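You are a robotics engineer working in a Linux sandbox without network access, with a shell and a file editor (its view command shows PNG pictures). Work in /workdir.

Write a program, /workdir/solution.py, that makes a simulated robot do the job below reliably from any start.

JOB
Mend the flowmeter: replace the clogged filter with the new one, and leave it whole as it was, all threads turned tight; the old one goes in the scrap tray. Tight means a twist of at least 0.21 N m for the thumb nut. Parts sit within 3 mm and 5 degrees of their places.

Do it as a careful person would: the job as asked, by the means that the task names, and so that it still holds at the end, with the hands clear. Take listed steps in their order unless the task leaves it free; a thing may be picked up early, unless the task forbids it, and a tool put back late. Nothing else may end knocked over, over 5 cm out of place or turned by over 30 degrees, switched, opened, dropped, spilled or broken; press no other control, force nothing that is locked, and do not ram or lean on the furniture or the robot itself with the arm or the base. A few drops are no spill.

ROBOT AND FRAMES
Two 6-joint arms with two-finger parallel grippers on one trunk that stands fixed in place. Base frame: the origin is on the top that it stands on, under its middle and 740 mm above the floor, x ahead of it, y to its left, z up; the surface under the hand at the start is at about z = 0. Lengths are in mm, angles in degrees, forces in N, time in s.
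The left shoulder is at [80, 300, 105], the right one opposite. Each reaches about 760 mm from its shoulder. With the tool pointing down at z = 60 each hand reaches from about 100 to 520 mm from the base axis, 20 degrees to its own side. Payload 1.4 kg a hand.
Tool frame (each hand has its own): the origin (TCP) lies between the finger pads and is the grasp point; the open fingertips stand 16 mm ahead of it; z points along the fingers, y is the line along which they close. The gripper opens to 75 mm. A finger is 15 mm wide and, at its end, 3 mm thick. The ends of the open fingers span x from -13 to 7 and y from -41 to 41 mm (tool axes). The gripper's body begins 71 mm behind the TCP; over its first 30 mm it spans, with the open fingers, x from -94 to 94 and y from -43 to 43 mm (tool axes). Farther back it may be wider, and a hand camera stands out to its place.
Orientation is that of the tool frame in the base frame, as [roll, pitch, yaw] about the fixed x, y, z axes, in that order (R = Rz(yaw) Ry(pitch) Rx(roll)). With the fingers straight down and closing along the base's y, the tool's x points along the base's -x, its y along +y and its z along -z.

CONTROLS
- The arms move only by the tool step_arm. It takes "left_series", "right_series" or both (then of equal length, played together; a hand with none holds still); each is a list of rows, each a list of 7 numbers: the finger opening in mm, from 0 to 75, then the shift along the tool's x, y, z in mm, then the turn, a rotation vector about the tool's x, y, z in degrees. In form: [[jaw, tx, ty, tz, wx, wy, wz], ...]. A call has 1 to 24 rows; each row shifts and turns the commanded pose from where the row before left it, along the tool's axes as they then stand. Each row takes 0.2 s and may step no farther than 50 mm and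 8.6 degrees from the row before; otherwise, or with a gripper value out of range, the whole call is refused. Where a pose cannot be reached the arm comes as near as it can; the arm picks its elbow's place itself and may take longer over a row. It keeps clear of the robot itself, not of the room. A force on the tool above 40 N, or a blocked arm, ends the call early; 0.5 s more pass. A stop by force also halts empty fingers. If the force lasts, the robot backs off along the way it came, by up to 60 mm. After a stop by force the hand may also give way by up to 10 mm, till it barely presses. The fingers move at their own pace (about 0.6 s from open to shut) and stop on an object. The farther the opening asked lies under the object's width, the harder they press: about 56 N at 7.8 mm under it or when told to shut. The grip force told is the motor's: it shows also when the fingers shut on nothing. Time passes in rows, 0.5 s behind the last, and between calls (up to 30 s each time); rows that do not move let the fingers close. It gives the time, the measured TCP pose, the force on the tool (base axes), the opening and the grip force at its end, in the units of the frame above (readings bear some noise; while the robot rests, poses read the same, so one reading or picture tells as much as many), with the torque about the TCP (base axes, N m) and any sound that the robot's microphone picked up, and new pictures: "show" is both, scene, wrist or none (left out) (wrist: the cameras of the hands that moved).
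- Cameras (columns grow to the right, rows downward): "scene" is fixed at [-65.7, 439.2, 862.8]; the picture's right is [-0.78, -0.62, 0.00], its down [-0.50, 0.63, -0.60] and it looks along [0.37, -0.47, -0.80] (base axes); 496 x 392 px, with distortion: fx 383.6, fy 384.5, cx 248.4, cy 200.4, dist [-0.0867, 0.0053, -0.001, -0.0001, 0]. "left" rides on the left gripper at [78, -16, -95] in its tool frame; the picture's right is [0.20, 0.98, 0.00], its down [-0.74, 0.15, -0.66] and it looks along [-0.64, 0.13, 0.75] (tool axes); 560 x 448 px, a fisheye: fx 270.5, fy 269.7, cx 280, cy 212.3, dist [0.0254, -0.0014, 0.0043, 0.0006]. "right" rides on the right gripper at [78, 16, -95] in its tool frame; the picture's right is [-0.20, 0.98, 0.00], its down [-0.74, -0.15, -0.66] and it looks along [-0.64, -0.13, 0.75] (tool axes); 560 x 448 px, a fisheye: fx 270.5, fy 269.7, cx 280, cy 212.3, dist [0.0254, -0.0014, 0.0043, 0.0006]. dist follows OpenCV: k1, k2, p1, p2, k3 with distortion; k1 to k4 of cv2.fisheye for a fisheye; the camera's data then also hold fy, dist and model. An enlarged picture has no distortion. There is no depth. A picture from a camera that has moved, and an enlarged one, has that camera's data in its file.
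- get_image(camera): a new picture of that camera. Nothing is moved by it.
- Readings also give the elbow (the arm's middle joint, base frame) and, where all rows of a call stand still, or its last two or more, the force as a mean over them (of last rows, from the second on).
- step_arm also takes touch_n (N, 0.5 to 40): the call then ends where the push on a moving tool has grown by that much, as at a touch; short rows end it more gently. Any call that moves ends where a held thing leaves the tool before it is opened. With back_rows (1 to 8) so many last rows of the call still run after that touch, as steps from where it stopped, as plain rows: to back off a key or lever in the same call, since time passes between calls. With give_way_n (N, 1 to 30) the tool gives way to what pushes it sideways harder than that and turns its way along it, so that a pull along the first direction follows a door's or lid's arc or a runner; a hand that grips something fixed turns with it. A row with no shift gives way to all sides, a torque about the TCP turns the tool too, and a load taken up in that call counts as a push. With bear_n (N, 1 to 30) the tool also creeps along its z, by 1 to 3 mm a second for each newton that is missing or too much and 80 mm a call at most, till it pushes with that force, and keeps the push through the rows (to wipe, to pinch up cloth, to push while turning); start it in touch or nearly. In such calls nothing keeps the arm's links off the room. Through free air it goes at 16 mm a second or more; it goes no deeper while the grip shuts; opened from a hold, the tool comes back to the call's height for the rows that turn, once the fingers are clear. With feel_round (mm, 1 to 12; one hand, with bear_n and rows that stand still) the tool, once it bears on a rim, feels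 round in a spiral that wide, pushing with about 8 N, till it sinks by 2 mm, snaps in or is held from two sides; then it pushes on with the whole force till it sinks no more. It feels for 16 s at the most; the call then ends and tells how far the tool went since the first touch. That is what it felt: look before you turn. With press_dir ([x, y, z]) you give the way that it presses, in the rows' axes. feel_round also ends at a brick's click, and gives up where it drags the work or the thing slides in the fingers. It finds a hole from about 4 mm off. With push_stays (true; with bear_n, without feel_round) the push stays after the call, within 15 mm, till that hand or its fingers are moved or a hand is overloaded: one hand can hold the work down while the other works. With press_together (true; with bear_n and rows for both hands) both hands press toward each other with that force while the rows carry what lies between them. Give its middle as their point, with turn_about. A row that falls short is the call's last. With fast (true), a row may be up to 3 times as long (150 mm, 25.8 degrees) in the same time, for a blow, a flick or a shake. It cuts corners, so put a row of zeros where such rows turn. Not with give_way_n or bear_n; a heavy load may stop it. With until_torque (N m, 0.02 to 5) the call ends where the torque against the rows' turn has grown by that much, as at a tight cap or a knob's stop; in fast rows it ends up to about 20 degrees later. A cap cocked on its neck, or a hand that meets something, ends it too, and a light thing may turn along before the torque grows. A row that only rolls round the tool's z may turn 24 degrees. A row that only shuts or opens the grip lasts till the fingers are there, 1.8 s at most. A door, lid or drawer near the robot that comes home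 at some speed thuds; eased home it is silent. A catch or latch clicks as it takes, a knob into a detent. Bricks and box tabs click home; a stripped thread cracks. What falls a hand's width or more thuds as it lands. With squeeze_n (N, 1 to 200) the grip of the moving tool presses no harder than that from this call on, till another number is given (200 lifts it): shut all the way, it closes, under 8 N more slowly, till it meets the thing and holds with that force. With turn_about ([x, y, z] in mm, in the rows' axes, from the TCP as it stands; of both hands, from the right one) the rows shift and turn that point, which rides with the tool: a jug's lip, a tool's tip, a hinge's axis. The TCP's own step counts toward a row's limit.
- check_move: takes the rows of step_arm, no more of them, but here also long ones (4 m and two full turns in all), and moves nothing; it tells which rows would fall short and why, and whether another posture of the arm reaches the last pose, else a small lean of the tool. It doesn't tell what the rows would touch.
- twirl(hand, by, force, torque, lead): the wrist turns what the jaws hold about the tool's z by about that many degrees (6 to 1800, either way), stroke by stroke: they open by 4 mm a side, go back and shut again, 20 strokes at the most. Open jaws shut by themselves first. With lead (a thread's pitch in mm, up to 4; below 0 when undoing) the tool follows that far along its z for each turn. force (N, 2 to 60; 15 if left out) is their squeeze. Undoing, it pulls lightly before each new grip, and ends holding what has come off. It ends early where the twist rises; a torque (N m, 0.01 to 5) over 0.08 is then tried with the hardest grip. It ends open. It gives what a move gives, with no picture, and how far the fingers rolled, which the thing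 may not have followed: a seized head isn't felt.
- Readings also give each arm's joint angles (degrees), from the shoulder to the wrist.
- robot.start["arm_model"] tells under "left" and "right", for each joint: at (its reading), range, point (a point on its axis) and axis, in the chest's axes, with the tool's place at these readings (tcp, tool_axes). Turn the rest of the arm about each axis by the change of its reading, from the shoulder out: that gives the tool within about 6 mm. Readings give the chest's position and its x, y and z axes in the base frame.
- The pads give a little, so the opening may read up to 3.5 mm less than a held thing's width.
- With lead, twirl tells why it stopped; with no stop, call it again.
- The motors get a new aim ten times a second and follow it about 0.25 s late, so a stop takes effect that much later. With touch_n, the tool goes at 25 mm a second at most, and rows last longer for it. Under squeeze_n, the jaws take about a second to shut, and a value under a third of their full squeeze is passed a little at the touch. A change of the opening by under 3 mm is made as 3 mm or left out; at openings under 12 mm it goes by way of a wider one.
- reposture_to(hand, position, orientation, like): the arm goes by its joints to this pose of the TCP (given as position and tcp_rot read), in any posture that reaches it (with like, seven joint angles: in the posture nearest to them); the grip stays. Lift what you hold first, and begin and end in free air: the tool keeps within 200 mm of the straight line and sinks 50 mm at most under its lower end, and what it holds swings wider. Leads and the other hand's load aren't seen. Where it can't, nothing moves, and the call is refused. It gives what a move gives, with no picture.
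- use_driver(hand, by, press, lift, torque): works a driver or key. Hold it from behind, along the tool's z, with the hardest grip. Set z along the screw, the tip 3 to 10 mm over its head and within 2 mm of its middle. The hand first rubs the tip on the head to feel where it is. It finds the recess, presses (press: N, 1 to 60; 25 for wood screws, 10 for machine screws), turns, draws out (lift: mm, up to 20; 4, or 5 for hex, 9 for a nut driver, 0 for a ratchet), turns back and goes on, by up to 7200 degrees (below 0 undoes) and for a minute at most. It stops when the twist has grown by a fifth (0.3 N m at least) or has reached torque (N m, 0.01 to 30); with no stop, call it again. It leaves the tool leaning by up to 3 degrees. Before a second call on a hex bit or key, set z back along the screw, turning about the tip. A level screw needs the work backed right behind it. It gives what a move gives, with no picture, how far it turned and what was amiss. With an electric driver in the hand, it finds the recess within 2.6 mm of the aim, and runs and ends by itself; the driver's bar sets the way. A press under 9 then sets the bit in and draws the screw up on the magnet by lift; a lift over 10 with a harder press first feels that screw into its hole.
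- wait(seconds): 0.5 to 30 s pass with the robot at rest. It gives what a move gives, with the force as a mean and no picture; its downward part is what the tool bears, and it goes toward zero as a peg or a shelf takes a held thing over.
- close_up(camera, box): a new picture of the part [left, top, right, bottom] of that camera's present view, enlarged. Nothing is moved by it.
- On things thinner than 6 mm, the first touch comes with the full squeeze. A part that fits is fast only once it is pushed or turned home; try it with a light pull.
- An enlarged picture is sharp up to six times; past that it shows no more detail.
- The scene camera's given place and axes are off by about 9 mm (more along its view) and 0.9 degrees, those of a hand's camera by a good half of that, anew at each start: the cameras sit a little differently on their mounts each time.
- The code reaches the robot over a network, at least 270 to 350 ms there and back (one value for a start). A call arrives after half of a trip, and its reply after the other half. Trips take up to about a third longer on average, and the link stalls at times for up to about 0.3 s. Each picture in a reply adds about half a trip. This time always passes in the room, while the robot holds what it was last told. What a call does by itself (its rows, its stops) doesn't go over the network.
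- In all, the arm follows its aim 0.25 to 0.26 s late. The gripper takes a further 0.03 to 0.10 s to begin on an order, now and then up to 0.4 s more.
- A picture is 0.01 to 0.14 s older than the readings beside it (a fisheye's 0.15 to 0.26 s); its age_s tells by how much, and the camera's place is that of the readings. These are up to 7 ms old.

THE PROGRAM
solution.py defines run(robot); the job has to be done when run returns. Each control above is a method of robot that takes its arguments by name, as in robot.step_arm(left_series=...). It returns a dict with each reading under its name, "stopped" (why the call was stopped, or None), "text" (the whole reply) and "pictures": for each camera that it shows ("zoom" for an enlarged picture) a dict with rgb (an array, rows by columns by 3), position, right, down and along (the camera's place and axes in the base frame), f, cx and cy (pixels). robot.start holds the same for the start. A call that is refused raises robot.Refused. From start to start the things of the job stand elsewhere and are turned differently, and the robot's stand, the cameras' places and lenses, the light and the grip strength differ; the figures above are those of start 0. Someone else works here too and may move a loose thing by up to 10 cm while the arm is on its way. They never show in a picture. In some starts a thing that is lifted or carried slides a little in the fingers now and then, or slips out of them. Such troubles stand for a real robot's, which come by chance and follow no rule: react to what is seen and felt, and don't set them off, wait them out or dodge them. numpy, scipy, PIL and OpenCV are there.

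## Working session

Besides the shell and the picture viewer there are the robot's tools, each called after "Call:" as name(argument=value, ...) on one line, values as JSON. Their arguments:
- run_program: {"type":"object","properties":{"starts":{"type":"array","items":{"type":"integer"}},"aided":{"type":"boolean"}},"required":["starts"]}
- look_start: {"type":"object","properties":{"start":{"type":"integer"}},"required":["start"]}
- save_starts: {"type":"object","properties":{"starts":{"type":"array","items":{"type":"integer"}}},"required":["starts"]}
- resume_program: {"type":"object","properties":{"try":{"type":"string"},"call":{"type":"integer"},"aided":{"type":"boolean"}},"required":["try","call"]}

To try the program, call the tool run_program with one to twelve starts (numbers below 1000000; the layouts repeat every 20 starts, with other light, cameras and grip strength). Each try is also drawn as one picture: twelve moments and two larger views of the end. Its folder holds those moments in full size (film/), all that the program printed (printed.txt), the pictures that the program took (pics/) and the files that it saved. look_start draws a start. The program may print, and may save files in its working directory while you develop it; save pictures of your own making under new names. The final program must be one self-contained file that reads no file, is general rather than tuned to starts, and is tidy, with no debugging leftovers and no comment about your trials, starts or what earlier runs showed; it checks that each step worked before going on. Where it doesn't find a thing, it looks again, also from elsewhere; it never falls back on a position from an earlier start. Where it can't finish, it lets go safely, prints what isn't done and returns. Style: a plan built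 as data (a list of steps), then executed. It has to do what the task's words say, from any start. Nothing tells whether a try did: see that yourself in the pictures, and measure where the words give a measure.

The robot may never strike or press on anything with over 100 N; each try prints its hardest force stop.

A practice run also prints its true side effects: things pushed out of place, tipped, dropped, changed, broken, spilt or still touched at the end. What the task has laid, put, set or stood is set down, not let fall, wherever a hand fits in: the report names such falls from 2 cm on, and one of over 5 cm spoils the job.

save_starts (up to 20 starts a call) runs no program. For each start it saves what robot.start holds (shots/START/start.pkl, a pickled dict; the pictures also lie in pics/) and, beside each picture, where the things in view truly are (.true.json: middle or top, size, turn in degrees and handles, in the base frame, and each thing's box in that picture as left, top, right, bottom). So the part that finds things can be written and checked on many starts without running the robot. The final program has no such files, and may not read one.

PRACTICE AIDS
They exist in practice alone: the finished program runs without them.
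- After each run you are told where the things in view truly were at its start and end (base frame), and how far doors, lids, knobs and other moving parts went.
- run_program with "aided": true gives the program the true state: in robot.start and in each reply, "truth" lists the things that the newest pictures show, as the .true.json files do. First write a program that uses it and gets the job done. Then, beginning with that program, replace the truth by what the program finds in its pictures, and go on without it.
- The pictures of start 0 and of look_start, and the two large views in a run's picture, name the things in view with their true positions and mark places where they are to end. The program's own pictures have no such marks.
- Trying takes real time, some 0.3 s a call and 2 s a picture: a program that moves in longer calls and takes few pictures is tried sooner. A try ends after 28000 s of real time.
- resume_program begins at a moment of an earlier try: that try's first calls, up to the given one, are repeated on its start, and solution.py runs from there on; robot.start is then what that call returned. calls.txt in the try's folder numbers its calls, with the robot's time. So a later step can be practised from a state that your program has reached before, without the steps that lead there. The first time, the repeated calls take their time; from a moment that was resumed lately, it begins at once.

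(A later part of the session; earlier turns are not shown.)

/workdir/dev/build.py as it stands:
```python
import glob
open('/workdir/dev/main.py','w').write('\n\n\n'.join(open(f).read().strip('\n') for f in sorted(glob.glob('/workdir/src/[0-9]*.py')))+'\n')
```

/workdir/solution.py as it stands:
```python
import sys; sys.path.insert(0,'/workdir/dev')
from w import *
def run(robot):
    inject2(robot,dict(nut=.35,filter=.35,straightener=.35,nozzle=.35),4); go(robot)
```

View /workdir/runs/053_start450/film.png

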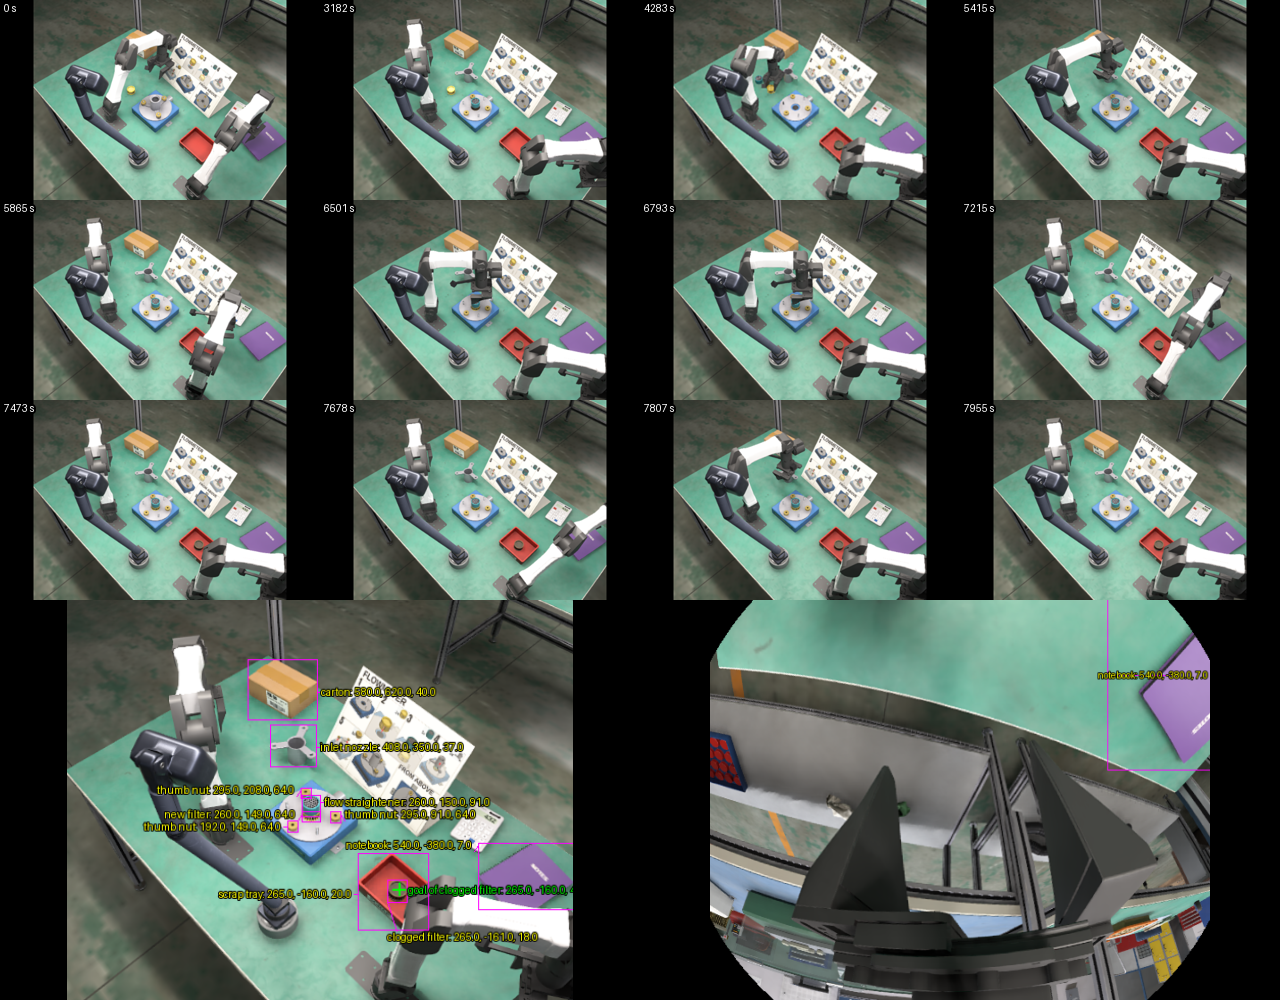

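```bash
cd /workdir && python3 dev/build.py && cp dev/main.py solution.py && wc -l solution.py && diff solution.py dev/sol_051_standalone.py && echo same; ls
```

```text
1768 solution.py
same
dev
pics
runs
shots
solution.py
src
src_025
src_032
src_034
src_040
src_043
src_045
src_046
src_050
src_old
start0
view
```

```bash
cd /workdir && sed -n 1,420p dev/main.py
```

```text
"""Replaces the clogged filter of the flowmeter.

Lengths are in mm and angles in degrees, except in twists, whose turns are in radians. Poses are
4 x 4 matrices. The world frame stands on the table under the middle of the meter, with x toward
the outlet. Things are found by fitting the outlines of simple solids to the pictures; the same
fits calibrate each arm against the meter. plan(), at the end, lists the steps.
"""
import re
from contextlib import suppress
from dataclasses import dataclass, field, replace
from functools import cache
from itertools import product

import cv2
import numpy as np
from scipy.ndimage import binary_closing, distance_transform_edt, gaussian_filter1d, map_coordinates, maximum_filter
from scipy.spatial import ConvexHull
from scipy.spatial.transform import Rotation


class Failed(Exception):
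    """A step could not be done."""


class OutOfReach(Failed):
    """Neither hand can do what is asked."""


class Lost(Failed):
    """The held part has left the fingers."""


# ---------------------------------------------------------------- geometry

def turn(vector):
    return cv2.Rodrigues(np.asarray(vector, float))[0]


def rx(angle):
    return turn([np.radians(angle), 0, 0])


def ry(angle):
    return turn([0, np.radians(angle), 0])


def rz(angle):
    return turn([0, 0, np.radians(angle)])


def frame(position=(0, 0, 0), axes=np.eye(3)):
    pose = np.eye(4)
    pose[:3, :3], pose[:3, 3] = axes, position
    return pose


def inverse(pose):
    return frame(-pose[:3, :3].T @ pose[:3, 3], pose[:3, :3].T)


def apply(pose, points):
    return np.asarray(points, float) @ pose[:3, :3].T + pose[:3, 3]


def raised(pose, height):
    return frame([0, 0, height]) @ pose


def twist(vector):
    return frame(vector[:3], turn(vector[3:]))


def untwist(pose):
    return np.r_[pose[:3, 3], Rotation.from_matrix(pose[:3, :3]).as_rotvec()]


def length(vector):
    return np.linalg.norm(vector, axis=-1)


def unit(vector):
    return vector / np.maximum(length(vector), 1e-9)[..., None]


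def bearing(vector):
    return np.degrees(np.arctan2(vector[1], vector[0]))


def polar(radius, angle):
    return radius * rz(angle)[:2, 0]


def wrapped(angle, period=360):
    return (angle + period / 2) % period - period / 2


def lean(pose):
    """The angle between a pose's z axis and the vertical."""
    return np.degrees(np.arccos(np.clip(pose[2, 2], -1, 1)))


def level(pose):
    """The pose stood upright."""
    return frame(pose[:3, 3], rz(bearing(pose[:, 0])))


def leaning(pose):
    """The turn that takes the pose stood upright to the pose."""
    return pose[:3, :3] @ level(pose)[:3, :3].T


def spread(mm, degrees):
    """The information matrix of a twist that is known to these standard deviations."""
    return np.diag(np.r_[np.broadcast_to(mm, 3), np.radians(np.broadcast_to(degrees, 3))] ** -2.0)


def line(start, end, step=10):
    """Poses along the straight way from one pose to another, the first left out."""
    shift, swing = end[:3, 3] - start[:3, 3], untwist(inverse(start) @ end)[3:]
    count = int(max(length(shift) / step, np.degrees(length(swing)) / 8)) + 1
    return [frame(start[:3, 3] + shift * s, start[:3, :3] @ turn(swing * s)) for s in np.arange(1, count + 1) / count]


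def reach_pose(tips, heading, tilt, slope=np.eye(3)):
    """The tool with its fingertips at a point, tilted toward a heading from square onto a slope."""
    axes = slope @ rz(heading) @ ry(180 - tilt)
    return frame(np.asarray(tips, float) - axes @ FINGERTIPS, axes)


# ---------------------------------------------------------------- the arms' build

FINGERTIPS = np.array([1.5, 0, 16])
HAND_CAMERA = np.array([78, 0, -95])
FOOT = {"left": np.array([60, 300, 105.0]), "right": np.array([60, -300, 105.0])}
JOINT_LOW = np.array([-148, -88, 40, -88, -88, -118.0])
JOINT_HIGH = np.array([148, 118, 175, 88, 88, 118.0])
UPPER_ARM, FOREARM = 264, np.array([-60, 0, 245])
SHOULDER, WRIST, HAND = 20, 74, np.array([44, 0, 166.3])


def forward(joints):
    """The tool's pose, from the foot of the arm."""
    axes = rz(joints[0])
    position = axes[:, 0] * SHOULDER
    for angle, link in zip(joints[1:4], ([0, 0, UPPER_ARM], FOREARM, [0, 0, WRIST])):
        axes = axes @ ry(angle)
        position = position + axes @ link
    axes = axes @ rx(joints[4]) @ rz(joints[5])
    return frame(position + axes @ HAND, axes)


def backward(pose):
    """The joint angles for a tool pose from the foot of the arm, or None if it is too far."""
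    wrist = apply(pose, -HAND)
    swing = bearing(wrist)
    axes = rz(-swing) @ pose[:3, :3]
    yaw = np.degrees(np.arcsin(np.clip(-axes[1, 2], -1, 1)))
    pitch = np.degrees(np.arctan2(axes[0, 2], axes[2, 2])) % 360
    roll = bearing((ry(pitch) @ rx(yaw)).T @ axes[:, 0])
    x, _, z = rz(-swing) @ wrist - ry(pitch)[:, 2] * WRIST - [SHOULDER, 0, 0]
    forearm = length(FOREARM)
    cosine = (x * x + z * z - UPPER_ARM ** 2 - forearm ** 2) / (2 * UPPER_ARM * forearm)
    if abs(cosine) > 1:
        return None
    bend = np.arccos(cosine)
    shoulder = bearing([z, x]) - bearing([UPPER_ARM + forearm * cosine, forearm * np.sin(bend)])
    elbow = np.degrees(bend) + bearing([FOREARM[2], -FOREARM[0]])
    return np.array([swing, shoulder, elbow, pitch - shoulder - elbow, yaw, roll])


# ---------------------------------------------------------------- pictures and solids

GREEN, BLUE, METAL, BRASS, YELLOW, TEAL, BLACK, RED, DIRT, UNKNOWN = range(10)
PAINTS = np.array([[100, 165, 130], [80, 130, 200], [185, 182, 186], [185, 155, 70], [225, 195, 65],
                   [45, 115, 115], [52, 52, 50], [170, 62, 52], [100, 82, 60], [128, 128, 128]], float)
HUES = np.array([GREEN, BLUE, METAL, YELLOW, YELLOW, TEAL, DIRT, RED, DIRT, UNKNOWN])  # what each paint passes for
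DARK = (BLACK, DIRT)
SHADED = 16  # added to the paint of a wall that is darker than the top beside it


def tint(rgb):
    """Red and blue against green, and brightness, on a log scale."""
    log = np.log(rgb + 14.0)
    return np.stack([log[..., 0] - log[..., 1], log[..., 2] - log[..., 1], log.mean(-1)], -1)


class Picture:
    def __init__(self, data):
        self.rgb = np.asarray(data["rgb"], np.float32)
        self.size = np.array(self.rgb.shape[1::-1])
        self.focal = np.array([data["f"], data.get("fy", data["f"])])
        self.middle = np.array([data["cx"], data["cy"]]) - 0.5
        self.fisheye = data.get("model") == "fisheye"
        self.dist = np.asarray(data.get("dist", np.zeros(5)), float)
        u, _, v = np.linalg.svd(np.array([data["right"], data["down"], data["along"]]).T)
        self.pose = frame(data["position"], u @ v)

    def project(self, points):
        """The pixels of points in the camera's frame."""
        k = self.dist
        if self.fisheye:
            radius = np.maximum(length(points[..., :2]), 1e-9)
            angle = np.arctan2(radius, points[..., 2])
            bent = angle * np.polyval(np.r_[k[3::-1], 1], np.minimum(angle ** 2, 2))
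            plane = points[..., :2] * (bent / radius)[..., None]
        else:
            plane = points[..., :2] / np.maximum(points[..., 2:], 1e-3)
            square = np.minimum((plane ** 2).sum(-1, keepdims=True), 2)
            skew = k[[3, 2]]
            plane = plane * (np.polyval([k[4], k[1], k[0], 1], square) + 2 * (plane @ skew)[..., None]) + square * skew
        return plane * self.focal + self.middle

    def rays(self, pixels):
        """The directions of pixels in the camera's frame."""
        guess = (np.asarray(pixels, float) - self.middle) / self.focal
        for _ in range(6):
            angle = np.maximum(length(guess), 1e-9)[..., None]
            sides = [guess * np.sin(angle) / angle, np.cos(angle)] if self.fisheye else [guess, np.ones_like(angle)]
            rays = np.concatenate(sides, -1)
            guess = guess + 0.9 * np.clip((pixels - self.project(rays)) / self.focal, -0.3, 0.3)
        return unit(rays)

    def shows(self, pixels, border=3):
        inside = ((pixels > border) & (pixels < self.size - 1 - border)).all(-1)
        return inside & (length((pixels - self.middle) / self.focal) < 1.04) if self.fisheye else inside

    def colours(self, pixels, blur=0):
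        """The colours at a two-dimensional array of pixels."""
        rgb = cv2.GaussianBlur(self.rgb, (0, 0), blur) if blur else self.rgb
        return cv2.remap(rgb, pixels.astype(np.float32), None, cv2.INTER_LINEAR, borderMode=cv2.BORDER_REPLICATE)

    def pattern(self, points):
        """The sharpest change of brightness that is typical of rows of points in the camera's frame."""
        light = tint(self.colours(self.project(points)))[..., 2]
        return np.percentile(abs(light[:, 2:] - light[:, :-2]).max(1), 65)

    def hues(self, points):
        """The hue that shows at each of a two-dimensional array of points in the camera's frame."""
        pixels = self.project(points)
        red, blue, light = np.moveaxis(tint(self.colours(pixels)), -1, 0)
        hue, colour, bright = np.degrees(np.arctan2(blue, red)) % 360, np.hypot(red, blue), light > 4.3
        grey = colour < np.where(bright & (red < 0), 0.14, 0.22)
        rules = [(~self.shows(pixels) | (points[..., 2] < 0.3 * length(points)), UNKNOWN),
                 (grey & bright, METAL), (grey, DIRT), (((hue < 20) | (hue > 328)) & (colour > 0.4), RED),
                 (hue < 95, UNKNOWN), (hue < 165, BLUE), ((hue < 192) & (colour > 0.5), TEAL), (hue < 250, GREEN),
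                 ((hue < 296) & bright & (colour > 0.3), YELLOW)]
        return np.select(*zip(*rules), DIRT)


@dataclass
class Round:
    """An upright cylinder."""
    radius: float
    bottom: float
    top: float
    paint: int
    at: np.ndarray = field(default_factory=lambda: np.zeros(2))
    edges: bool = True
    shaded: bool = False

    @property
    def corners(self):
        return np.array([[*(self.at + polar(radius, angle)), z] for radius in (self.radius / 3, self.radius)
                         for angle in range(0, 360, 30) for z in (self.bottom, self.top)])

    def moved(self, pose):
        x, y, z = apply(pose, [*self.at, 0])
        return replace(self, at=np.array([x, y]), bottom=self.bottom + z, top=self.top + z)

    def distance(self, points):
        beyond = np.stack([length(points[..., :2] - self.at) - self.radius, points[..., 2] - self.top])
        return np.where((beyond > 0).all(0), np.hypot(*beyond), beyond.max(0))

    def hit(self, eye, rays):
        """How far each ray goes to the surface, and whether it meets a wall there."""
        off = eye[:2] - self.at
        a, b = (rays[:, :2] ** 2).sum(1) + 1e-12, rays[:, :2] @ off
        square = b * b - a * (off @ off - self.radius ** 2)
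        root = np.sqrt(np.maximum(square, 0))
        ends = (np.array([[self.bottom], [self.top]]) - eye[2]) / np.where(abs(rays[:, 2]) < 1e-9, 1e-9, rays[:, 2])
        wall, cap = (-b - root) / a, ends.min(0)
        enter, leave = np.maximum(wall, cap), np.minimum((root - b) / a, ends.max(0))
        return np.where((square > 0) & (enter < leave) & (enter > 0), enter, np.inf), wall > cap

    def outline(self, eye, spacing):
        """Points on the edges that face the eye, each with the edge's direction."""
        angles = np.linspace(0, 2 * np.pi, int(np.clip(2 * np.pi * self.radius / spacing, 12, 240)), endpoint=False)
        out = np.c_[np.cos(angles), np.sin(angles)]
        off, rows = eye[:2] - self.at, []
        for z, open_end in ((self.bottom, eye[2] < self.bottom), (self.top, eye[2] > self.top)):
            rim = np.c_[self.at + self.radius * out, np.full(len(out), z), -out[:, 1], out[:, 0], 0 * angles]
            rows.extend(rim[(out @ off > self.radius) | open_end])
        if length(off) > self.radius:
            side = np.degrees(np.arccos(self.radius / length(off)))
            for angle in (bearing(off) - side, bearing(off) + side):
                foot = self.at + polar(self.radius, angle)
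                rows.extend([*foot, z, 0, 0, 1] for z in np.arange(self.bottom + spacing / 2, self.top, spacing))
        return np.reshape(rows, (-1, 6))


class Block:
    """The convex hull of some corners."""

    def __init__(self, corners, paint, edges=True, shaded=False):
        self.corners, self.paint, self.edges, self.shaded = np.array(corners, float), paint, edges, shaded
        hull = ConvexHull(self.corners)
        self.faces, self.walls = hull.equations, hull.equations[:, 2] < 0.9
        self.links = np.array([(i, j, *np.delete(hull.simplices[i], k))
                               for i, around in enumerate(hull.neighbors) for k, j in enumerate(around) if i < j])

    def moved(self, pose):
        return Block(apply(pose, self.corners), self.paint, self.edges, self.shaded)

    def distance(self, points):
        return (points @ self.faces[:, :3].T + self.faces[:, 3]).max(-1)

    def hit(self, eye, rays):
        slope = rays @ self.faces[:, :3].T
        depth = -(self.faces @ np.r_[eye, 1]) / np.where(abs(slope) < 1e-9, 1e-9, slope)
        entries = np.where(slope <= -1e-9, depth, -np.inf)
        enter, leave = entries.max(1), np.where(slope > -1e-9, depth, np.inf).min(1)
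        return np.where((enter < leave) & (enter > 0), enter, np.inf), self.walls[entries.argmax(1)]

    def outline(self, eye, spacing):
        facing, rows = (self.faces @ np.r_[eye, 1] > 0) * (1 + (self.walls & self.shaded)), []
        for _, _, i, j in self.links[facing[self.links[:, 0]] != facing[self.links[:, 1]]]:
            edge = self.corners[j] - self.corners[i]
            steps = np.arange(spacing / 2, length(edge), spacing)
            rows.extend(np.c_[self.corners[i] + np.outer(steps, unit(edge)), np.tile(unit(edge), (len(steps), 1))])
        return np.reshape(rows, (-1, 6))


def cast(bodies, rays):
    """The depth and the paint that each ray meets among (solids, pose in the camera) pairs."""
    depth, paint = np.full(len(rays), np.inf), np.full(len(rays), GREEN)
    for solids, pose in bodies:
        eye, local = inverse(pose)[:3, 3], rays @ pose[:3, :3]
        for solid in solids:
            reach, wall = solid.hit(eye, local)
            nearer = reach < depth
            depth[nearer], paint[nearer] = reach[nearer], solid.paint + SHADED * (wall[nearer] & solid.shaded)
    return depth, paint


def looks_yellow(picture, solids, pose, others):
    """Whether most of what shows of a body at a pose in the camera is yellow, be it in glare or in shade."""
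    corners = np.vstack([solid.corners for solid in solids])
    rays = unit(apply(pose, np.linspace(corners.mean(0), corners, 6)[1:-1].reshape(-1, 3)))
    pixels = picture.project(rays)
    shown = picture.shows(pixels) & (cast([(solids, pose)], rays)[0] < cast(others, rays)[0])
    red, blue, light = tint(picture.colours(pixels[None]))[0, shown].T
    return np.sum(0.15 * light - blue - abs(red) / 2 > 1) > 0.4 * shown.sum()


# ---------------------------------------------------------------- fitting outlines

class Outline:
    """The places where a body at a pose should show a change of colour in a picture."""

    def __init__(self, picture, solids, pose, others):
        eye = inverse(pose)[:3, 3]
        spacing = 5 * max(length(eye), 60) / picture.focal[0]
        edges = [(solid.outline(eye, spacing), solid.paint % SHADED) for solid in solids if solid.edges]
        rows = np.vstack([np.c_[edge, np.full(len(edge), paint)] for edge, paint in edges])
        seen = apply(pose, rows[:, :3])
        rows = rows[picture.shows(picture.project(seen), 5) & (seen[:, 2] > 5)]
        points, own = rows[:, :3], rows[:, 6]
        pixels = picture.project(apply(pose, points))
        along = unit(picture.project(apply(pose, points + 0.05 * rows[:, 3:6])) - pixels)
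        normals = along[:, ::-1] * [-1, 1]
        probes = pixels + np.array([-2.5, -0.4, 0, 0.4, 2.5])[:, None, None] * normals
        depth, paint = (a.reshape(5, -1) for a in cast([(solids, pose)] + others, picture.rays(probes.reshape(-1, 2))))
        keep = (depth[2] > length(apply(pose, points)) - 2.5) & (paint != UNKNOWN).all(0) & (paint[1] != paint[3])
        keep &= (paint[[1, 3]] % SHADED == own).any(0)
        for far, near, other in (paint[[0, 1, 3]], paint[[4, 3, 1]]):
            keep &= (far == near) | ((near == other + SHADED) & (far == BLUE))
        self.picture, self.pose = picture, pose
        self.points, self.pixels, self.normals = points[keep], pixels[keep], normals[keep]
        self.before, self.after = paint[1][keep], paint[3][keep]

    def score(self, change):
        """How well the changes of tint in each row fit the edge of that row."""
        before, after = self.before % SHADED, self.after % SHADED
        wanted = tint(PAINTS[after]) - tint(PAINTS[before])
        wanted[:, 2] *= np.isin(before, DARK) | np.isin(after, DARK)
        wanted[:, 2] += 0.45 * (before == after) * np.sign(self.before - self.after)
        match = (change * wanted[:, None]).sum(-1) / (wanted ** 2).sum(-1)[:, None]
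        stray = length((change - match[..., None] * wanted[:, None])[..., :2]) / length(wanted)[:, None]
        return np.clip(match - 0.3 * stray, -0.15, 1) + 0.5 * np.tanh(length(change) / 0.3)

    def errors(self, reach):
        """How many pixels off each edge is seen, and whether it is seen at all."""
        offsets = np.arange(-reach - 4, reach + 4.01, 0.5)
        pixels = self.pixels[:, None] + offsets[:, None] * self.normals[:, None]
        along = (self.normals[:, ::-1] * [1, -1])[:, None]
        colours = np.mean([self.picture.colours(pixels + k * along) for k in (-1.5, -0.5, 0.5, 1.5)], 0)
        score = self.score(7.5 * gaussian_filter1d(tint(colours), 2.4, axis=1, order=1, mode="nearest"))
        score *= self.picture.shows(pixels, 1)
        score = score * ((score >= np.roll(score, 1, 1)) & (score >= np.roll(score, -1, 1)) & (abs(offsets) <= reach))
        best = np.argmax(score * np.exp(-(offsets / reach) ** 2), 1)
        rows = np.arange(len(best))
        window = colours[rows[:, None], np.clip(best[:, None] + np.arange(-6, 7), 0, len(offsets) - 1)]
        first = window[:, :3].mean(1, keepdims=True)
        step = window[:, -3:].mean(1, keepdims=True) - first
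        ramp = ((window - first) * step).sum(-1) / ((step ** 2).sum(-1) + 1e-6)
        return offsets[best] + 0.5 * (0.5 - np.clip(ramp[:, 2:-2], -0.2, 1.2)).sum(1), score[rows, best] > 0.25

    def best_shift(self, reach):
        """The pose, shifted across the picture and in depth, that puts most of the outline on fitting edges."""
        steps = np.mgrid[-1:1:29j, -1:1:29j, -0.5:0.5:3j].reshape(3, -1).T
        steps, middle, blur = steps[length(steps) <= 1], self.pixels.mean(0), 1 + reach / 25
        shifts, scales = reach * steps[:, :2], 1 + reach * steps[:, 2:] / self.picture.focal[0]
        pixels, across = middle + shifts + scales * (self.pixels - middle)[:, None], 1.3 * blur * self.normals[:, None]
        change = tint(self.picture.colours(pixels + across, blur)) - tint(self.picture.colours(pixels - across, blur))
        votes = (np.clip(self.score(1.25 * change) - 0.2, 0, 0.9) * self.picture.shows(pixels, 1)).sum(0)
        best = np.argmax(votes * (1 - 0.25 * length(steps) ** 2))
        rays = self.picture.rays(np.array([middle, middle + shifts[best]]))
        centre = apply(self.pose, self.points.mean(0))
        return frame(axes=turn(np.cross(*rays))) @ frame(centre / scales[best] - centre) @ self.pose
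```

```bash
cd /workdir && sed -n 420,860p dev/main.py
```

```text
    def slopes(self):
        """How each edge moves across itself with a twist of the body."""
        steps = np.diag([1e-2] * 3 + [1e-4] * 3)
        moved = [self.picture.project(apply(self.pose @ twist(step), self.points)) for step in steps]
        return ((np.array(moved) - self.pixels) * self.normals).sum(-1).T / steps.diagonal()


@dataclass
class Fit:
    pose: np.ndarray
    information: np.ndarray = None
    share: float = 0.0  # of the outline that lies on edges of the picture
    count: int = 0

    @property
    def merit(self):
        return self.share * self.count


def fit(picture, solids, guess, others, known, search):
    """Fits a body's pose in the camera, starting from a guess that is up to `search` pixels off."""
    def refined(pose, reaches):
        for reach in reaches:
            outline = Outline(picture, solids, pose, others)
            if len(outline.points) < 12:
                return Fit(guess)
            (errors, seen), slopes = outline.errors(reach), outline.slopes()
            so_far, step = untwist(inverse(guess) @ pose), np.zeros(6)
            for width in reach / np.array([2, 3, 4, 4]):
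                weights = seen / (1 + ((errors - slopes @ step) / width) ** 2) ** 2 / (1.2 if reach > 3 else 0.8) ** 2
                information = slopes.T @ (slopes * weights[:, None])
                step = np.linalg.solve(information + known, slopes.T @ (weights * errors) - known @ so_far)
            pose = pose @ twist(step)
        good = seen & (abs(errors - slopes @ step) < np.sqrt(max(picture.focal[0] / 270, 1)))
        return Fit(pose, information, good.mean(), good.sum())

    starts, first = [guess], Outline(picture, solids, guess, others)
    if len(first.points) >= 12 and search > 6:
        starts.append(first.best_shift(search))
    reaches = [reach for reach in (12, 8) if reach < 0.6 * search] + [5, 4, 3, 2.5]
    return max((refined(start, reaches) for start in starts), key=lambda found: found.merit)


def best_fit(picture, solids, guesses, *arguments):
    return max((fit(picture, solids, guess, *arguments) for guess in guesses), key=lambda found: found.merit)


def fit_rolled(picture, solids, guess, others, known, search):
    """Fits a body that lies on its side and may point any way."""
    for yaws in (range(0, 360, 30), (0, -12, 12, -24, 24, 180)):
        found = best_fit(picture, solids, (guess @ frame(axes=rz(yaw)) for yaw in yaws), others, known, search)
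        x, y, _, _, _, yaw = untwist(inverse(guess) @ found.pose)
        guess, search = guess @ twist([x, y, 0, 0, 0, yaw]), search / 2
    return found


def fit_fallen(picture, solids, guess, others, period):
    """Fits a body that may have come to lean on something: first its round middle, then the rest."""
    top = max(solid.corners[:, 2].max() for solid in solids)
    leans = [np.eye(3)] + [turn([*polar(0.3, angle), 0]) for angle in range(0, 360, 60)]
    guesses = (guess @ frame([0, 0, top + rise], axes) @ frame([0, 0, -top])
               for rise in np.arange(-0.2 * top, 0.4 * top, 20) for axes in leans)
    middle = best_fit(picture, solids[:2], guesses, others, spread(15, [10, 10, 1]), 60).pose
    guesses = (middle @ frame(axes=rz(yaw)) for yaw in np.arange(-period / 2, period / 2 + 1, 6))
    return best_fit(picture, solids, guesses, others, spread(4, [4, 4, 6]), 6)


# ---------------------------------------------------------------- searching the table

CELL = 5
GRID = np.mgrid[-650:651:CELL, -650:651:CELL].transpose(1, 2, 0).astype(float)
TABLE = np.pad(GRID, ((0, 0), (0, 0), (0, 1)))


def from_above(solids, places=GRID):
    """The height and the paint of what is uppermost at each place."""
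    eye, shape = 1e5, places.shape[:-1]
    rays = unit(np.c_[places.reshape(-1, 2), np.full(places.size // 2, -eye)])
    depth, paint = cast([(solids, frame([0, 0, -eye]))], rays)
    return np.maximum(eye + depth * rays[:, 2], 0).reshape(shape), (paint % SHADED).reshape(shape)


def likely_poses(picture, view, forms, ground=(), odds=1):
    """The poses, best first, at which one of some (solids, yaw) forms shows its colours amid the ground's."""
    @cache
    def hues(height):
        return picture.hues(apply(view, np.dstack([GRID, floor + height])))

    def count(mask, seen):
        return cv2.filter2D(np.float32(seen), -1, np.float32(mask), borderType=cv2.BORDER_CONSTANT)

    floor, backdrop = from_above(ground)
    reach = int(max(length(solid.corners[:, :2]).max() for solids, _ in forms for solid in solids) / CELL) + 5
    middle, scores = slice(len(GRID) // 2 - reach, len(GRID) // 2 + reach + 1), []
    for solids, yaw in forms:
        height, paint = from_above([solid.moved(frame(axes=rz(yaw))) for solid in solids], GRID[middle, middle])
        height = np.round(height / 12) * 12
        around = cv2.dilate(np.uint8(paint != GREEN), np.ones((7, 7))) & (paint == GREEN)
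        bare = (hues(0) == HUES[backdrop]) | (hues(height.max()) == HUES[backdrop])
        score = (count(around, bare) / around.sum()) ** 2
        for own in set(paint.ravel()) - {GREEN, UNKNOWN}:
            mask = paint == own
            score *= sum(count(mask & (height == z), hues(z) == HUES[own]) for z in set(height[mask])) / mask.sum()
        scores.append(score * (score > 0.05))
    best, poses = np.max(scores, 0), []
    best = odds * best * (best == maximum_filter(best, reach))
    least = best.max() / 3
    while best.max() > least and len(poses) < 3:
        cell = np.unravel_index(best.argmax(), best.shape)
        poses.append(frame([*GRID[cell], floor[cell]], rz(forms[np.argmax([score[cell] for score in scores])][1])))
        best[length(GRID - GRID[cell]) < reach * CELL] = 0
    return poses


class Camera:
    """A camera that stands still."""

    def __init__(self, robot, name):
        self.robot, self.name = robot, name
        self.lens = Picture(robot.start["pictures"][name])
        self.mount = inverse(self.lens.pose)

    @property
    def view(self):
        """The world in the camera's frame."""
        return self.mount

    def riders(self, *but):
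        """The bodies that move with the camera."""
        return []

    def picture(self, around=None, radius=0):
        """The whole view, or a close-up of a ball round a point of the world."""
        if around is None:
            return Picture(self.robot.get_image(camera=self.name)["pictures"][self.name])
        point = apply(self.view, around)
        half = np.clip(radius * self.lens.focal[0] / length(point), 30, 170)
        middle = np.clip(self.lens.project(point), half, self.lens.size - half)
        return self.close_up([*(middle - half), *(middle + half)])

    def close_up(self, corners):
        return Picture(self.robot.close_up(camera=self.name, box=[int(v) for v in corners])["pictures"]["zoom"])


# ---------------------------------------------------------------- shapes of things

def box(xs, ys, zs):
    return [(x, y, z) for x in xs for y in ys for z in zs]


# Cross-sections of a finger from tip to root, with y counted from the face of its pad.
FINGER = np.array([[(7, 0, 16), (7, 2.72, 16), (-5.6, 2.45, 16), (-5.6, 0, 16)],
                   [(7.1, 0, -11.2), (7.1, 7.5, -11.2), (-28.8, 4.5, -11.2), (-28.8, 0.75, -11.2)],
                   [(7.3, 3, -54), (7.3, 25.1, -54), (-65.2, 15, -54), (-65.2, 1.9, -54)]])


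def hand_solids(gap):
    fingers = [Block((FINGER[k:k + 2].reshape(-1, 3) + [0, gap / 2 + 0.16, 0]) * [1, side, 1], BLACK)
               for side in (-1, 1) for k in (0, 1)]
    return fingers + [Block(box((-94, 10), (-75, 75), (-52, -95)), UNKNOWN, edges=False)]


def hand_points(gap):
    """Points on the fingers, the gripper's body and its camera, for checking clearance."""
    sections = np.vstack([np.linspace(FINGER[0], FINGER[1], 7), np.linspace(FINGER[1], FINGER[2], 8)[1:]])
    blade = np.linspace(sections, np.roll(sections, 1, 1), 4, endpoint=False).reshape(-1, 3)
    finger = np.vstack([blade, box((-94, -84, -74), (0, 11, 22), [-52])]) + [0, gap / 2, 0]
    body = box(np.linspace(-94, 10, 8), np.linspace(-43, 43, 7), [-71]) + box([-94], (-15, 0, 15), [-52])
    camera = box(np.linspace(10, 70, 4), (-20, 0, 20), [-90]) + box((62, 78, 94), (-32, -11, 11, 32), (-80, -110))
    return np.vstack([finger, finger * [1, -1, 1], body, camera])


STUD_ANGLES = (0, 120, 240)
STUDS = [polar(68, angle) for angle in STUD_ANGLES]
DISC_TOP, LUG_TOP, STUD_TOP = 56, 62, 84.5
PITCH, THREAD_TOP = 1.25, 70
BODY = [Block([(sx * x, sy * y, z) for sx in (-1, 1) for sy in (-1, 1)
               for x, y, z in ((90.6, 90.6, 0), (95, 90.6, 4.4), (90.6, 95, 4.4),
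                               (95, 90.6, 45.6), (90.6, 95, 45.6), (90.6, 90.6, 50))], BLUE),
        Round(89.85, 50, DISC_TOP, METAL, shaded=True),
        Block(box((-18, 18), (-122, 122), (0, 5)), UNKNOWN, edges=False),
        Block(box((90, 130), (-18, 18), (6, 44)), UNKNOWN, edges=False),
        Block(box((-95.5, -90), (-80, 80), (11, 36)), UNKNOWN, edges=False)]
BODY += [Round(4, DISC_TOP, STUD_TOP, UNKNOWN, stud, edges=False) for stud in STUDS]
NUT = [Round(14, 5, 15.8, BRASS), Round(9, 0, 5, BRASS)]
NOZZLE = [Round(29, 0, 74, METAL, shaded=True), Round(25, 70, 74.02, METAL + SHADED)]
NOZZLE += [Round(14, 0, 6, METAL, stud, shaded=True) for stud in STUDS]
NOZZLE += [Block(box((25, 60), (-11.2, 11.2), (0, 6)), METAL, shaded=True).moved(frame(axes=rz(angle)))
           for angle in STUD_ANGLES]
STRAIGHTENER = [Round(24, 4, 34, TEAL, shaded=True), Round(20.3, 30, 34.02, METAL)]
NEW_FILTER = [Round(24, 0.6, 27.2, YELLOW, shaded=True)]
OLD_FILTER = [Round(24, 22, 27.2, DIRT, shaded=True), Round(23.5, 0.6, 22, BLACK)]
TRAY_FLOOR = 4
TRAY_WALL = ((0, 5, 40), (5, 0, 40), (9, 0, 40), (7, 7, 0), (10, 7, 0))  # one end, from the corner of the rim
TRAY = [Block(box((-74, 74), (-59, 59), (0, TRAY_FLOOR)), RED)]
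TRAY += [Block([(out - dx, end * (along - dy), z) for end in (-1, 1) for dx, dy, z in TRAY_WALL], RED)
         .moved(frame(axes=rz(angle)))
         for out, along, angle in ((81, 66, 0), (66, 81, 90), (81, 66, 180), (66, 81, 270))]
POSTS = [Round(42, 0, 150, UNKNOWN, foot[:2], edges=False) for foot in FOOT.values()]
POSTS += [Round(55, 0, 700, UNKNOWN, edges=False)]


UPRIGHT, LYING, INVERTED = 0, 90, 180  # a lying part has its foot toward x


def tumbled(shape, posture):
    """The solids of a round part in a posture."""
    if posture == UPRIGHT:
        return shape
    height, radius = max(solid.top for solid in shape), shape[0].radius
    if posture == INVERTED:
        return [replace(solid, bottom=height - solid.top, top=height - solid.bottom) for solid in shape]
    return [Block([(height / 2 - z, *(polar(solid.radius, angle) + [0, radius])) for angle in range(0, 360, 15)
                   for z in (solid.bottom, solid.top)], solid.paint) for solid in shape]


@dataclass(eq=False)
class Part:
    """A thing on the table. Its frame lies under its middle; its first solid is the one to grip."""
    name: str
    shape: list  # its solids when it stands upright
    pose: np.ndarray = None
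    fixed: bool = False  # it sits fast in its place in the meter
    period: float = 0  # of its symmetry, if it is not round
    seat: tuple = None  # where it comes to rest when it is let down into the meter
    bay: np.ndarray = None  # the pose in which it waits while the meter is open
    entry: float = 0  # the height over its seat from which it is guided
    keep_yaw: bool = False
    waist: float = 0  # the height of the fingertips that grip it standing
    squeeze: float = 20
    face: tuple = None  # two radii, and the posture in which its top is plain between them
    yellow: bool = None  # tells it from other parts of its size
    unsure: bool = False  # it may have tumbled, or lean on something
    fallen: bool = False  # it has not been set down where it is
    doubts: dict = None  # while it is searched for: how unlikely each camera holds each place on the table

    def __post_init__(self):
        self.assume(UPRIGHT)

    def assume(self, posture):
        self.posture, self.solids = posture, tumbled(self.shape, posture)
        self.points = np.vstack([solid.corners for solid in self.solids])
        self.height, self.radius = self.points[:, 2].max(), length(self.points[:, :2]).max()

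    @property
    def width(self):
        return 2 * self.shape[0].radius

    @property
    def gap(self):
        return min(self.width + 12, 75)

    @property
    def grip_height(self):
        return self.width / 2 - 4 if self.posture == LYING else self.waist

    @property
    def over_seat(self):
        return length(self.pose[:2, 3] - self.seat[:2]) < 6

    @property
    def leans(self):
        return lean(self.pose) > 4

    @property
    def postures(self):
        """The postures in which it may be found."""
        return (UPRIGHT, INVERTED, LYING) if self.unsure and not self.period else (self.posture,)

    def placed(self):
        return [solid.moved(self.pose) for solid in self.solids]

    def judge_face(self, picture, pose):
        """Tells from its upper face which way up the standing part is, given its pose in the camera."""
        (*radii, plain), top = self.face, self.solids[0].top
        spokes = [[(*polar(radius, angle), top) for radius in np.arange(*radii, 0.5)] for angle in range(0, 360, 10)]
        self.assume(plain if picture.pattern(apply(pose, spokes)) < 0.125 else INVERTED - plain)
        self.pose = self.pose @ frame([0, 0, top - self.solids[0].top])

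    def is_at(self, place, within=2.5):
        return max(length(self.pose[:2, 3] - place[:2]), abs(self.pose[2, 3] - place[2])) < within and not self.leans


def clearance(points, solids):
    """The least distance of points (of each set of them, if there are several) from solids and the table."""
    return np.min([points[..., 2]] + [solid.distance(points) for solid in solids], 0).min(-1)


# ---------------------------------------------------------------- one arm

EASINGS = sorted(((angle, yaw) for angle in range(-40, 62, 2) for yaw in (0, -4, 4, -10, 10, -20, 20, -40, 40)),
                 key=lambda easing: abs(easing[0]) + 2 * abs(easing[1]))
SLIPPED = "left the tool"  # how the robot words a stop for a slip


class Hand(Camera):
    """Moves one arm in the world frame and keeps learning how far its readings are off.

    The errors are the zero of each joint (6), a twist of the tool (6), a twist of the foot (6)
    and the sag of three links. A Kalman filter updates them from each look at the meter.
    """

    def __init__(self, robot, side):
        super().__init__(robot, side)
        self.side, self.reply = side, robot.start
        self.anchor = frame(FOOT[side])
        self.errors = np.zeros(21)
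        self.errors[[6, 8]] = -1.5
        self.doubt = np.diag(np.r_[np.radians([1, 1, 1.2, 3, 3, 2]), 1.2, 1, 1.5, np.radians([0.3, 0.3, 0.6]),
                                   18, 18, 8, np.radians([0.8, 0.8, 2.5, 0.3, 0.3, 0.3])] ** 2)
        self.mount = self.mount @ self.reading  # the tool in the camera's frame
        self.command = self.angles
        self.lag = np.zeros(6)  # of the joints behind their command
        self.jaw = 75
        self.held, self.hold, self.origin = None, None, None  # a part, its pose in the tool, and where it was taken
        self.calibrated, self.settled = False, True
        self.snags = []  # poses in which it was stopped

    def sense(self, name):
        return self.reply[f"{self.side}_{name}"]

    @property
    def reading(self):
        return frame(self.sense("position"), Rotation.from_euler("xyz", self.sense("tcp_rot"), True).as_matrix())

    @property
    def angles(self):
        return backward(frame(-FOOT[self.side]) @ self.reading)

    @property
    def pose(self):
        return self.model(self.angles)

    @property
    def aim(self):
        """The pose that the tool would come to if nothing held it back."""
        return self.model(self.command - self.lag)

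    @property
    def foot(self):
        return self.anchor @ twist(self.errors[12:18])

    @staticmethod
    def offsets(angles, errors):
        sag = errors[18:] * np.sin(np.radians(np.cumsum(angles[1:4])))
        return np.degrees(errors[:6] + np.r_[0, sag, 0, 0])

    def model(self, angles, errors=None):
        errors = self.errors if errors is None else errors
        return self.anchor @ twist(errors[12:18]) @ forward(angles + self.offsets(angles, errors)) @ twist(errors[6:12])

    def solve(self, pose):
        """The joint readings at which the tool truly has a pose."""
        angles = backward(inverse(self.foot) @ pose @ inverse(twist(self.errors[6:12])))
        return None if angles is None else angles - self.offsets(angles - np.degrees(self.errors[:6]), self.errors)

    def margin(self, pose):
        """How far a pose is from the joints' limits and from bringing the camera onto the arm."""
        angles = self.solve(pose)
        if angles is None:
            return -99
        camera = rz(-angles[0]) @ apply(forward(angles), HAND_CAMERA)
        upper_arm = ry(-angles[1]) @ (camera - [SHOULDER, 0, 0])
        gaps = np.array([length(camera - [0, 0, min(camera[2], -30)]) - 110,
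                         length(upper_arm - [0, 0, np.clip(upper_arm[2], 0, UPPER_ARM)]) - 68])
        true = angles + self.offsets(angles, self.errors)
        lowest, highest = np.minimum(angles, true + 2), np.maximum(angles, true - 2)
        return min(*(lowest - JOINT_LOW), *(JOINT_HIGH - highest), *(gaps / 3))

    def heading_to(self, point):
        return bearing(np.asarray(point)[:2] - self.foot[:2, 3])

    def eased(self, pose, leeway=60):
        """The pose, leaned and turned about the fingertips and at worst shifted, just so that the arm reaches it."""
        tips = apply(pose, FINGERTIPS)
        outward, axis = (np.r_[polar(1, self.heading_to(tips) - angle), 0] for angle in (0, 90))
        toward_ease = outward * np.sign(320 - length(tips[:2] - self.foot[:2, 3]))
        for shift, (angle, yaw) in product(range(0, leeway + 1, 10), EASINGS):
            leaned = frame(tips + shift * toward_ease, turn(axis * np.radians(angle)) @ rz(yaw)) @ frame(-tips) @ pose
            if self.margin(leaned) > 2:
                return leaned
        raise Failed(f"a pose is out of the {self.side} arm's reach")

    def way(self, start, end):
        """Poses from one to another: the wrist turns evenly, the fingertips go straight but keep off the foot."""
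        foot, ends = self.foot, [self.solve(pose) for pose in (start, end)]
        tips = [apply(inverse(foot) @ pose, FINGERTIPS) for pose in (start, end)]
        first, last = (np.array([length(tip[:2]), bearing(tip), tip[2]]) for tip in tips)
        half, poses = np.radians(last[1] - first[1]) / 2, []
        for s in np.linspace(0, 1, int(abs(ends[1] - ends[0]).max() / 2.5) + 2):
            radius, heading, height = first + s * (last - first)
            radius = max(radius * np.cos(half) / max(np.cos((2 * s - 1) * half), 1e-3), min(radius, 240))
            even = inverse(foot) @ self.model(ends[0] + s * (ends[1] - ends[0]))
            tip = apply(even, FINGERTIPS)
            pose = frame([*polar(radius, heading), height], rz(heading - bearing(tip))) @ frame(-tip) @ even
            poses.append(self.eased(foot @ pose))
        return poses

    # -- motion

    def series(self, steps):
        """The robot's rows for (jaw, joint readings) steps."""
        way = [forward(joints) for joints in (self.command, *(angles + self.lag for _, angles in steps))]
        moves = [untwist(inverse(a) @ b) for a, b in zip(way, way[1:])]
        rows = [np.r_[jaw, move[:3], np.degrees(move[3:])].round(4).tolist() for (jaw, _), move in zip(steps, moves)]
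        return {f"{self.side}_series": rows}

    def allows(self, poses):
        """Asks the robot whether its own body leaves room along some poses. The way to the first is not judged."""
        way = [self.solve(poses[int(k)]) for k in np.linspace(0, len(poses) - 1, 10)]
        if any(angles is None for angles in way):
            return False
        steps = [(self.jaw, angles) for angles in (*np.linspace(self.command - self.lag, way[0], 16)[1:-1], *way)]
        last_short = re.search(r"fall short: row (\d+, )*(\d+)", self.robot.check_move(**self.series(steps))["text"])
        return not last_short or int(last_short[2]) <= len(steps) - len(way)

    def shuns(self, poses):
        """Whether it has been stopped before in a pose like one of these."""
        offsets = (untwist(inverse(snag) @ pose) for snag in self.snags for pose in poses)
        return any(length(offset[:3]) < 80 and np.degrees(length(offset[3:])) < 20 for offset in offsets)

    def play(self, steps, learn=0.0, **options):
        """Runs (jaw, joint readings) steps. Returns why they were stopped, if they were."""
        for first in range(0, len(steps), 24):
            self.reply = self.robot.step_arm(**self.series(steps[first:first + 24]), **options)
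            self.jaw, angles = steps[first:first + 24][-1]
            self.command, self.settled = angles + self.lag, False
            if self.reply["stopped"] or "out of reach" in self.reply["text"]:
                self.command, self.lag = self.angles, np.zeros(6)
                return self.reply["stopped"] or "out of reach"
        self.lag = np.clip(self.lag + learn * (self.command - self.angles - self.lag), -4, 4)
        return None

    def rows(self, poses, jaw, step=30, swing=7.5, start=None):
        """Steps through some poses, none longer than `step` mm and `swing` degrees."""
        steps, last = [], self.command - self.lag if start is None else start
        for pose in poses:
            angles = self.solve(pose)
            if angles is None:
                raise Failed(f"a pose is out of the {self.side} arm's reach")
```

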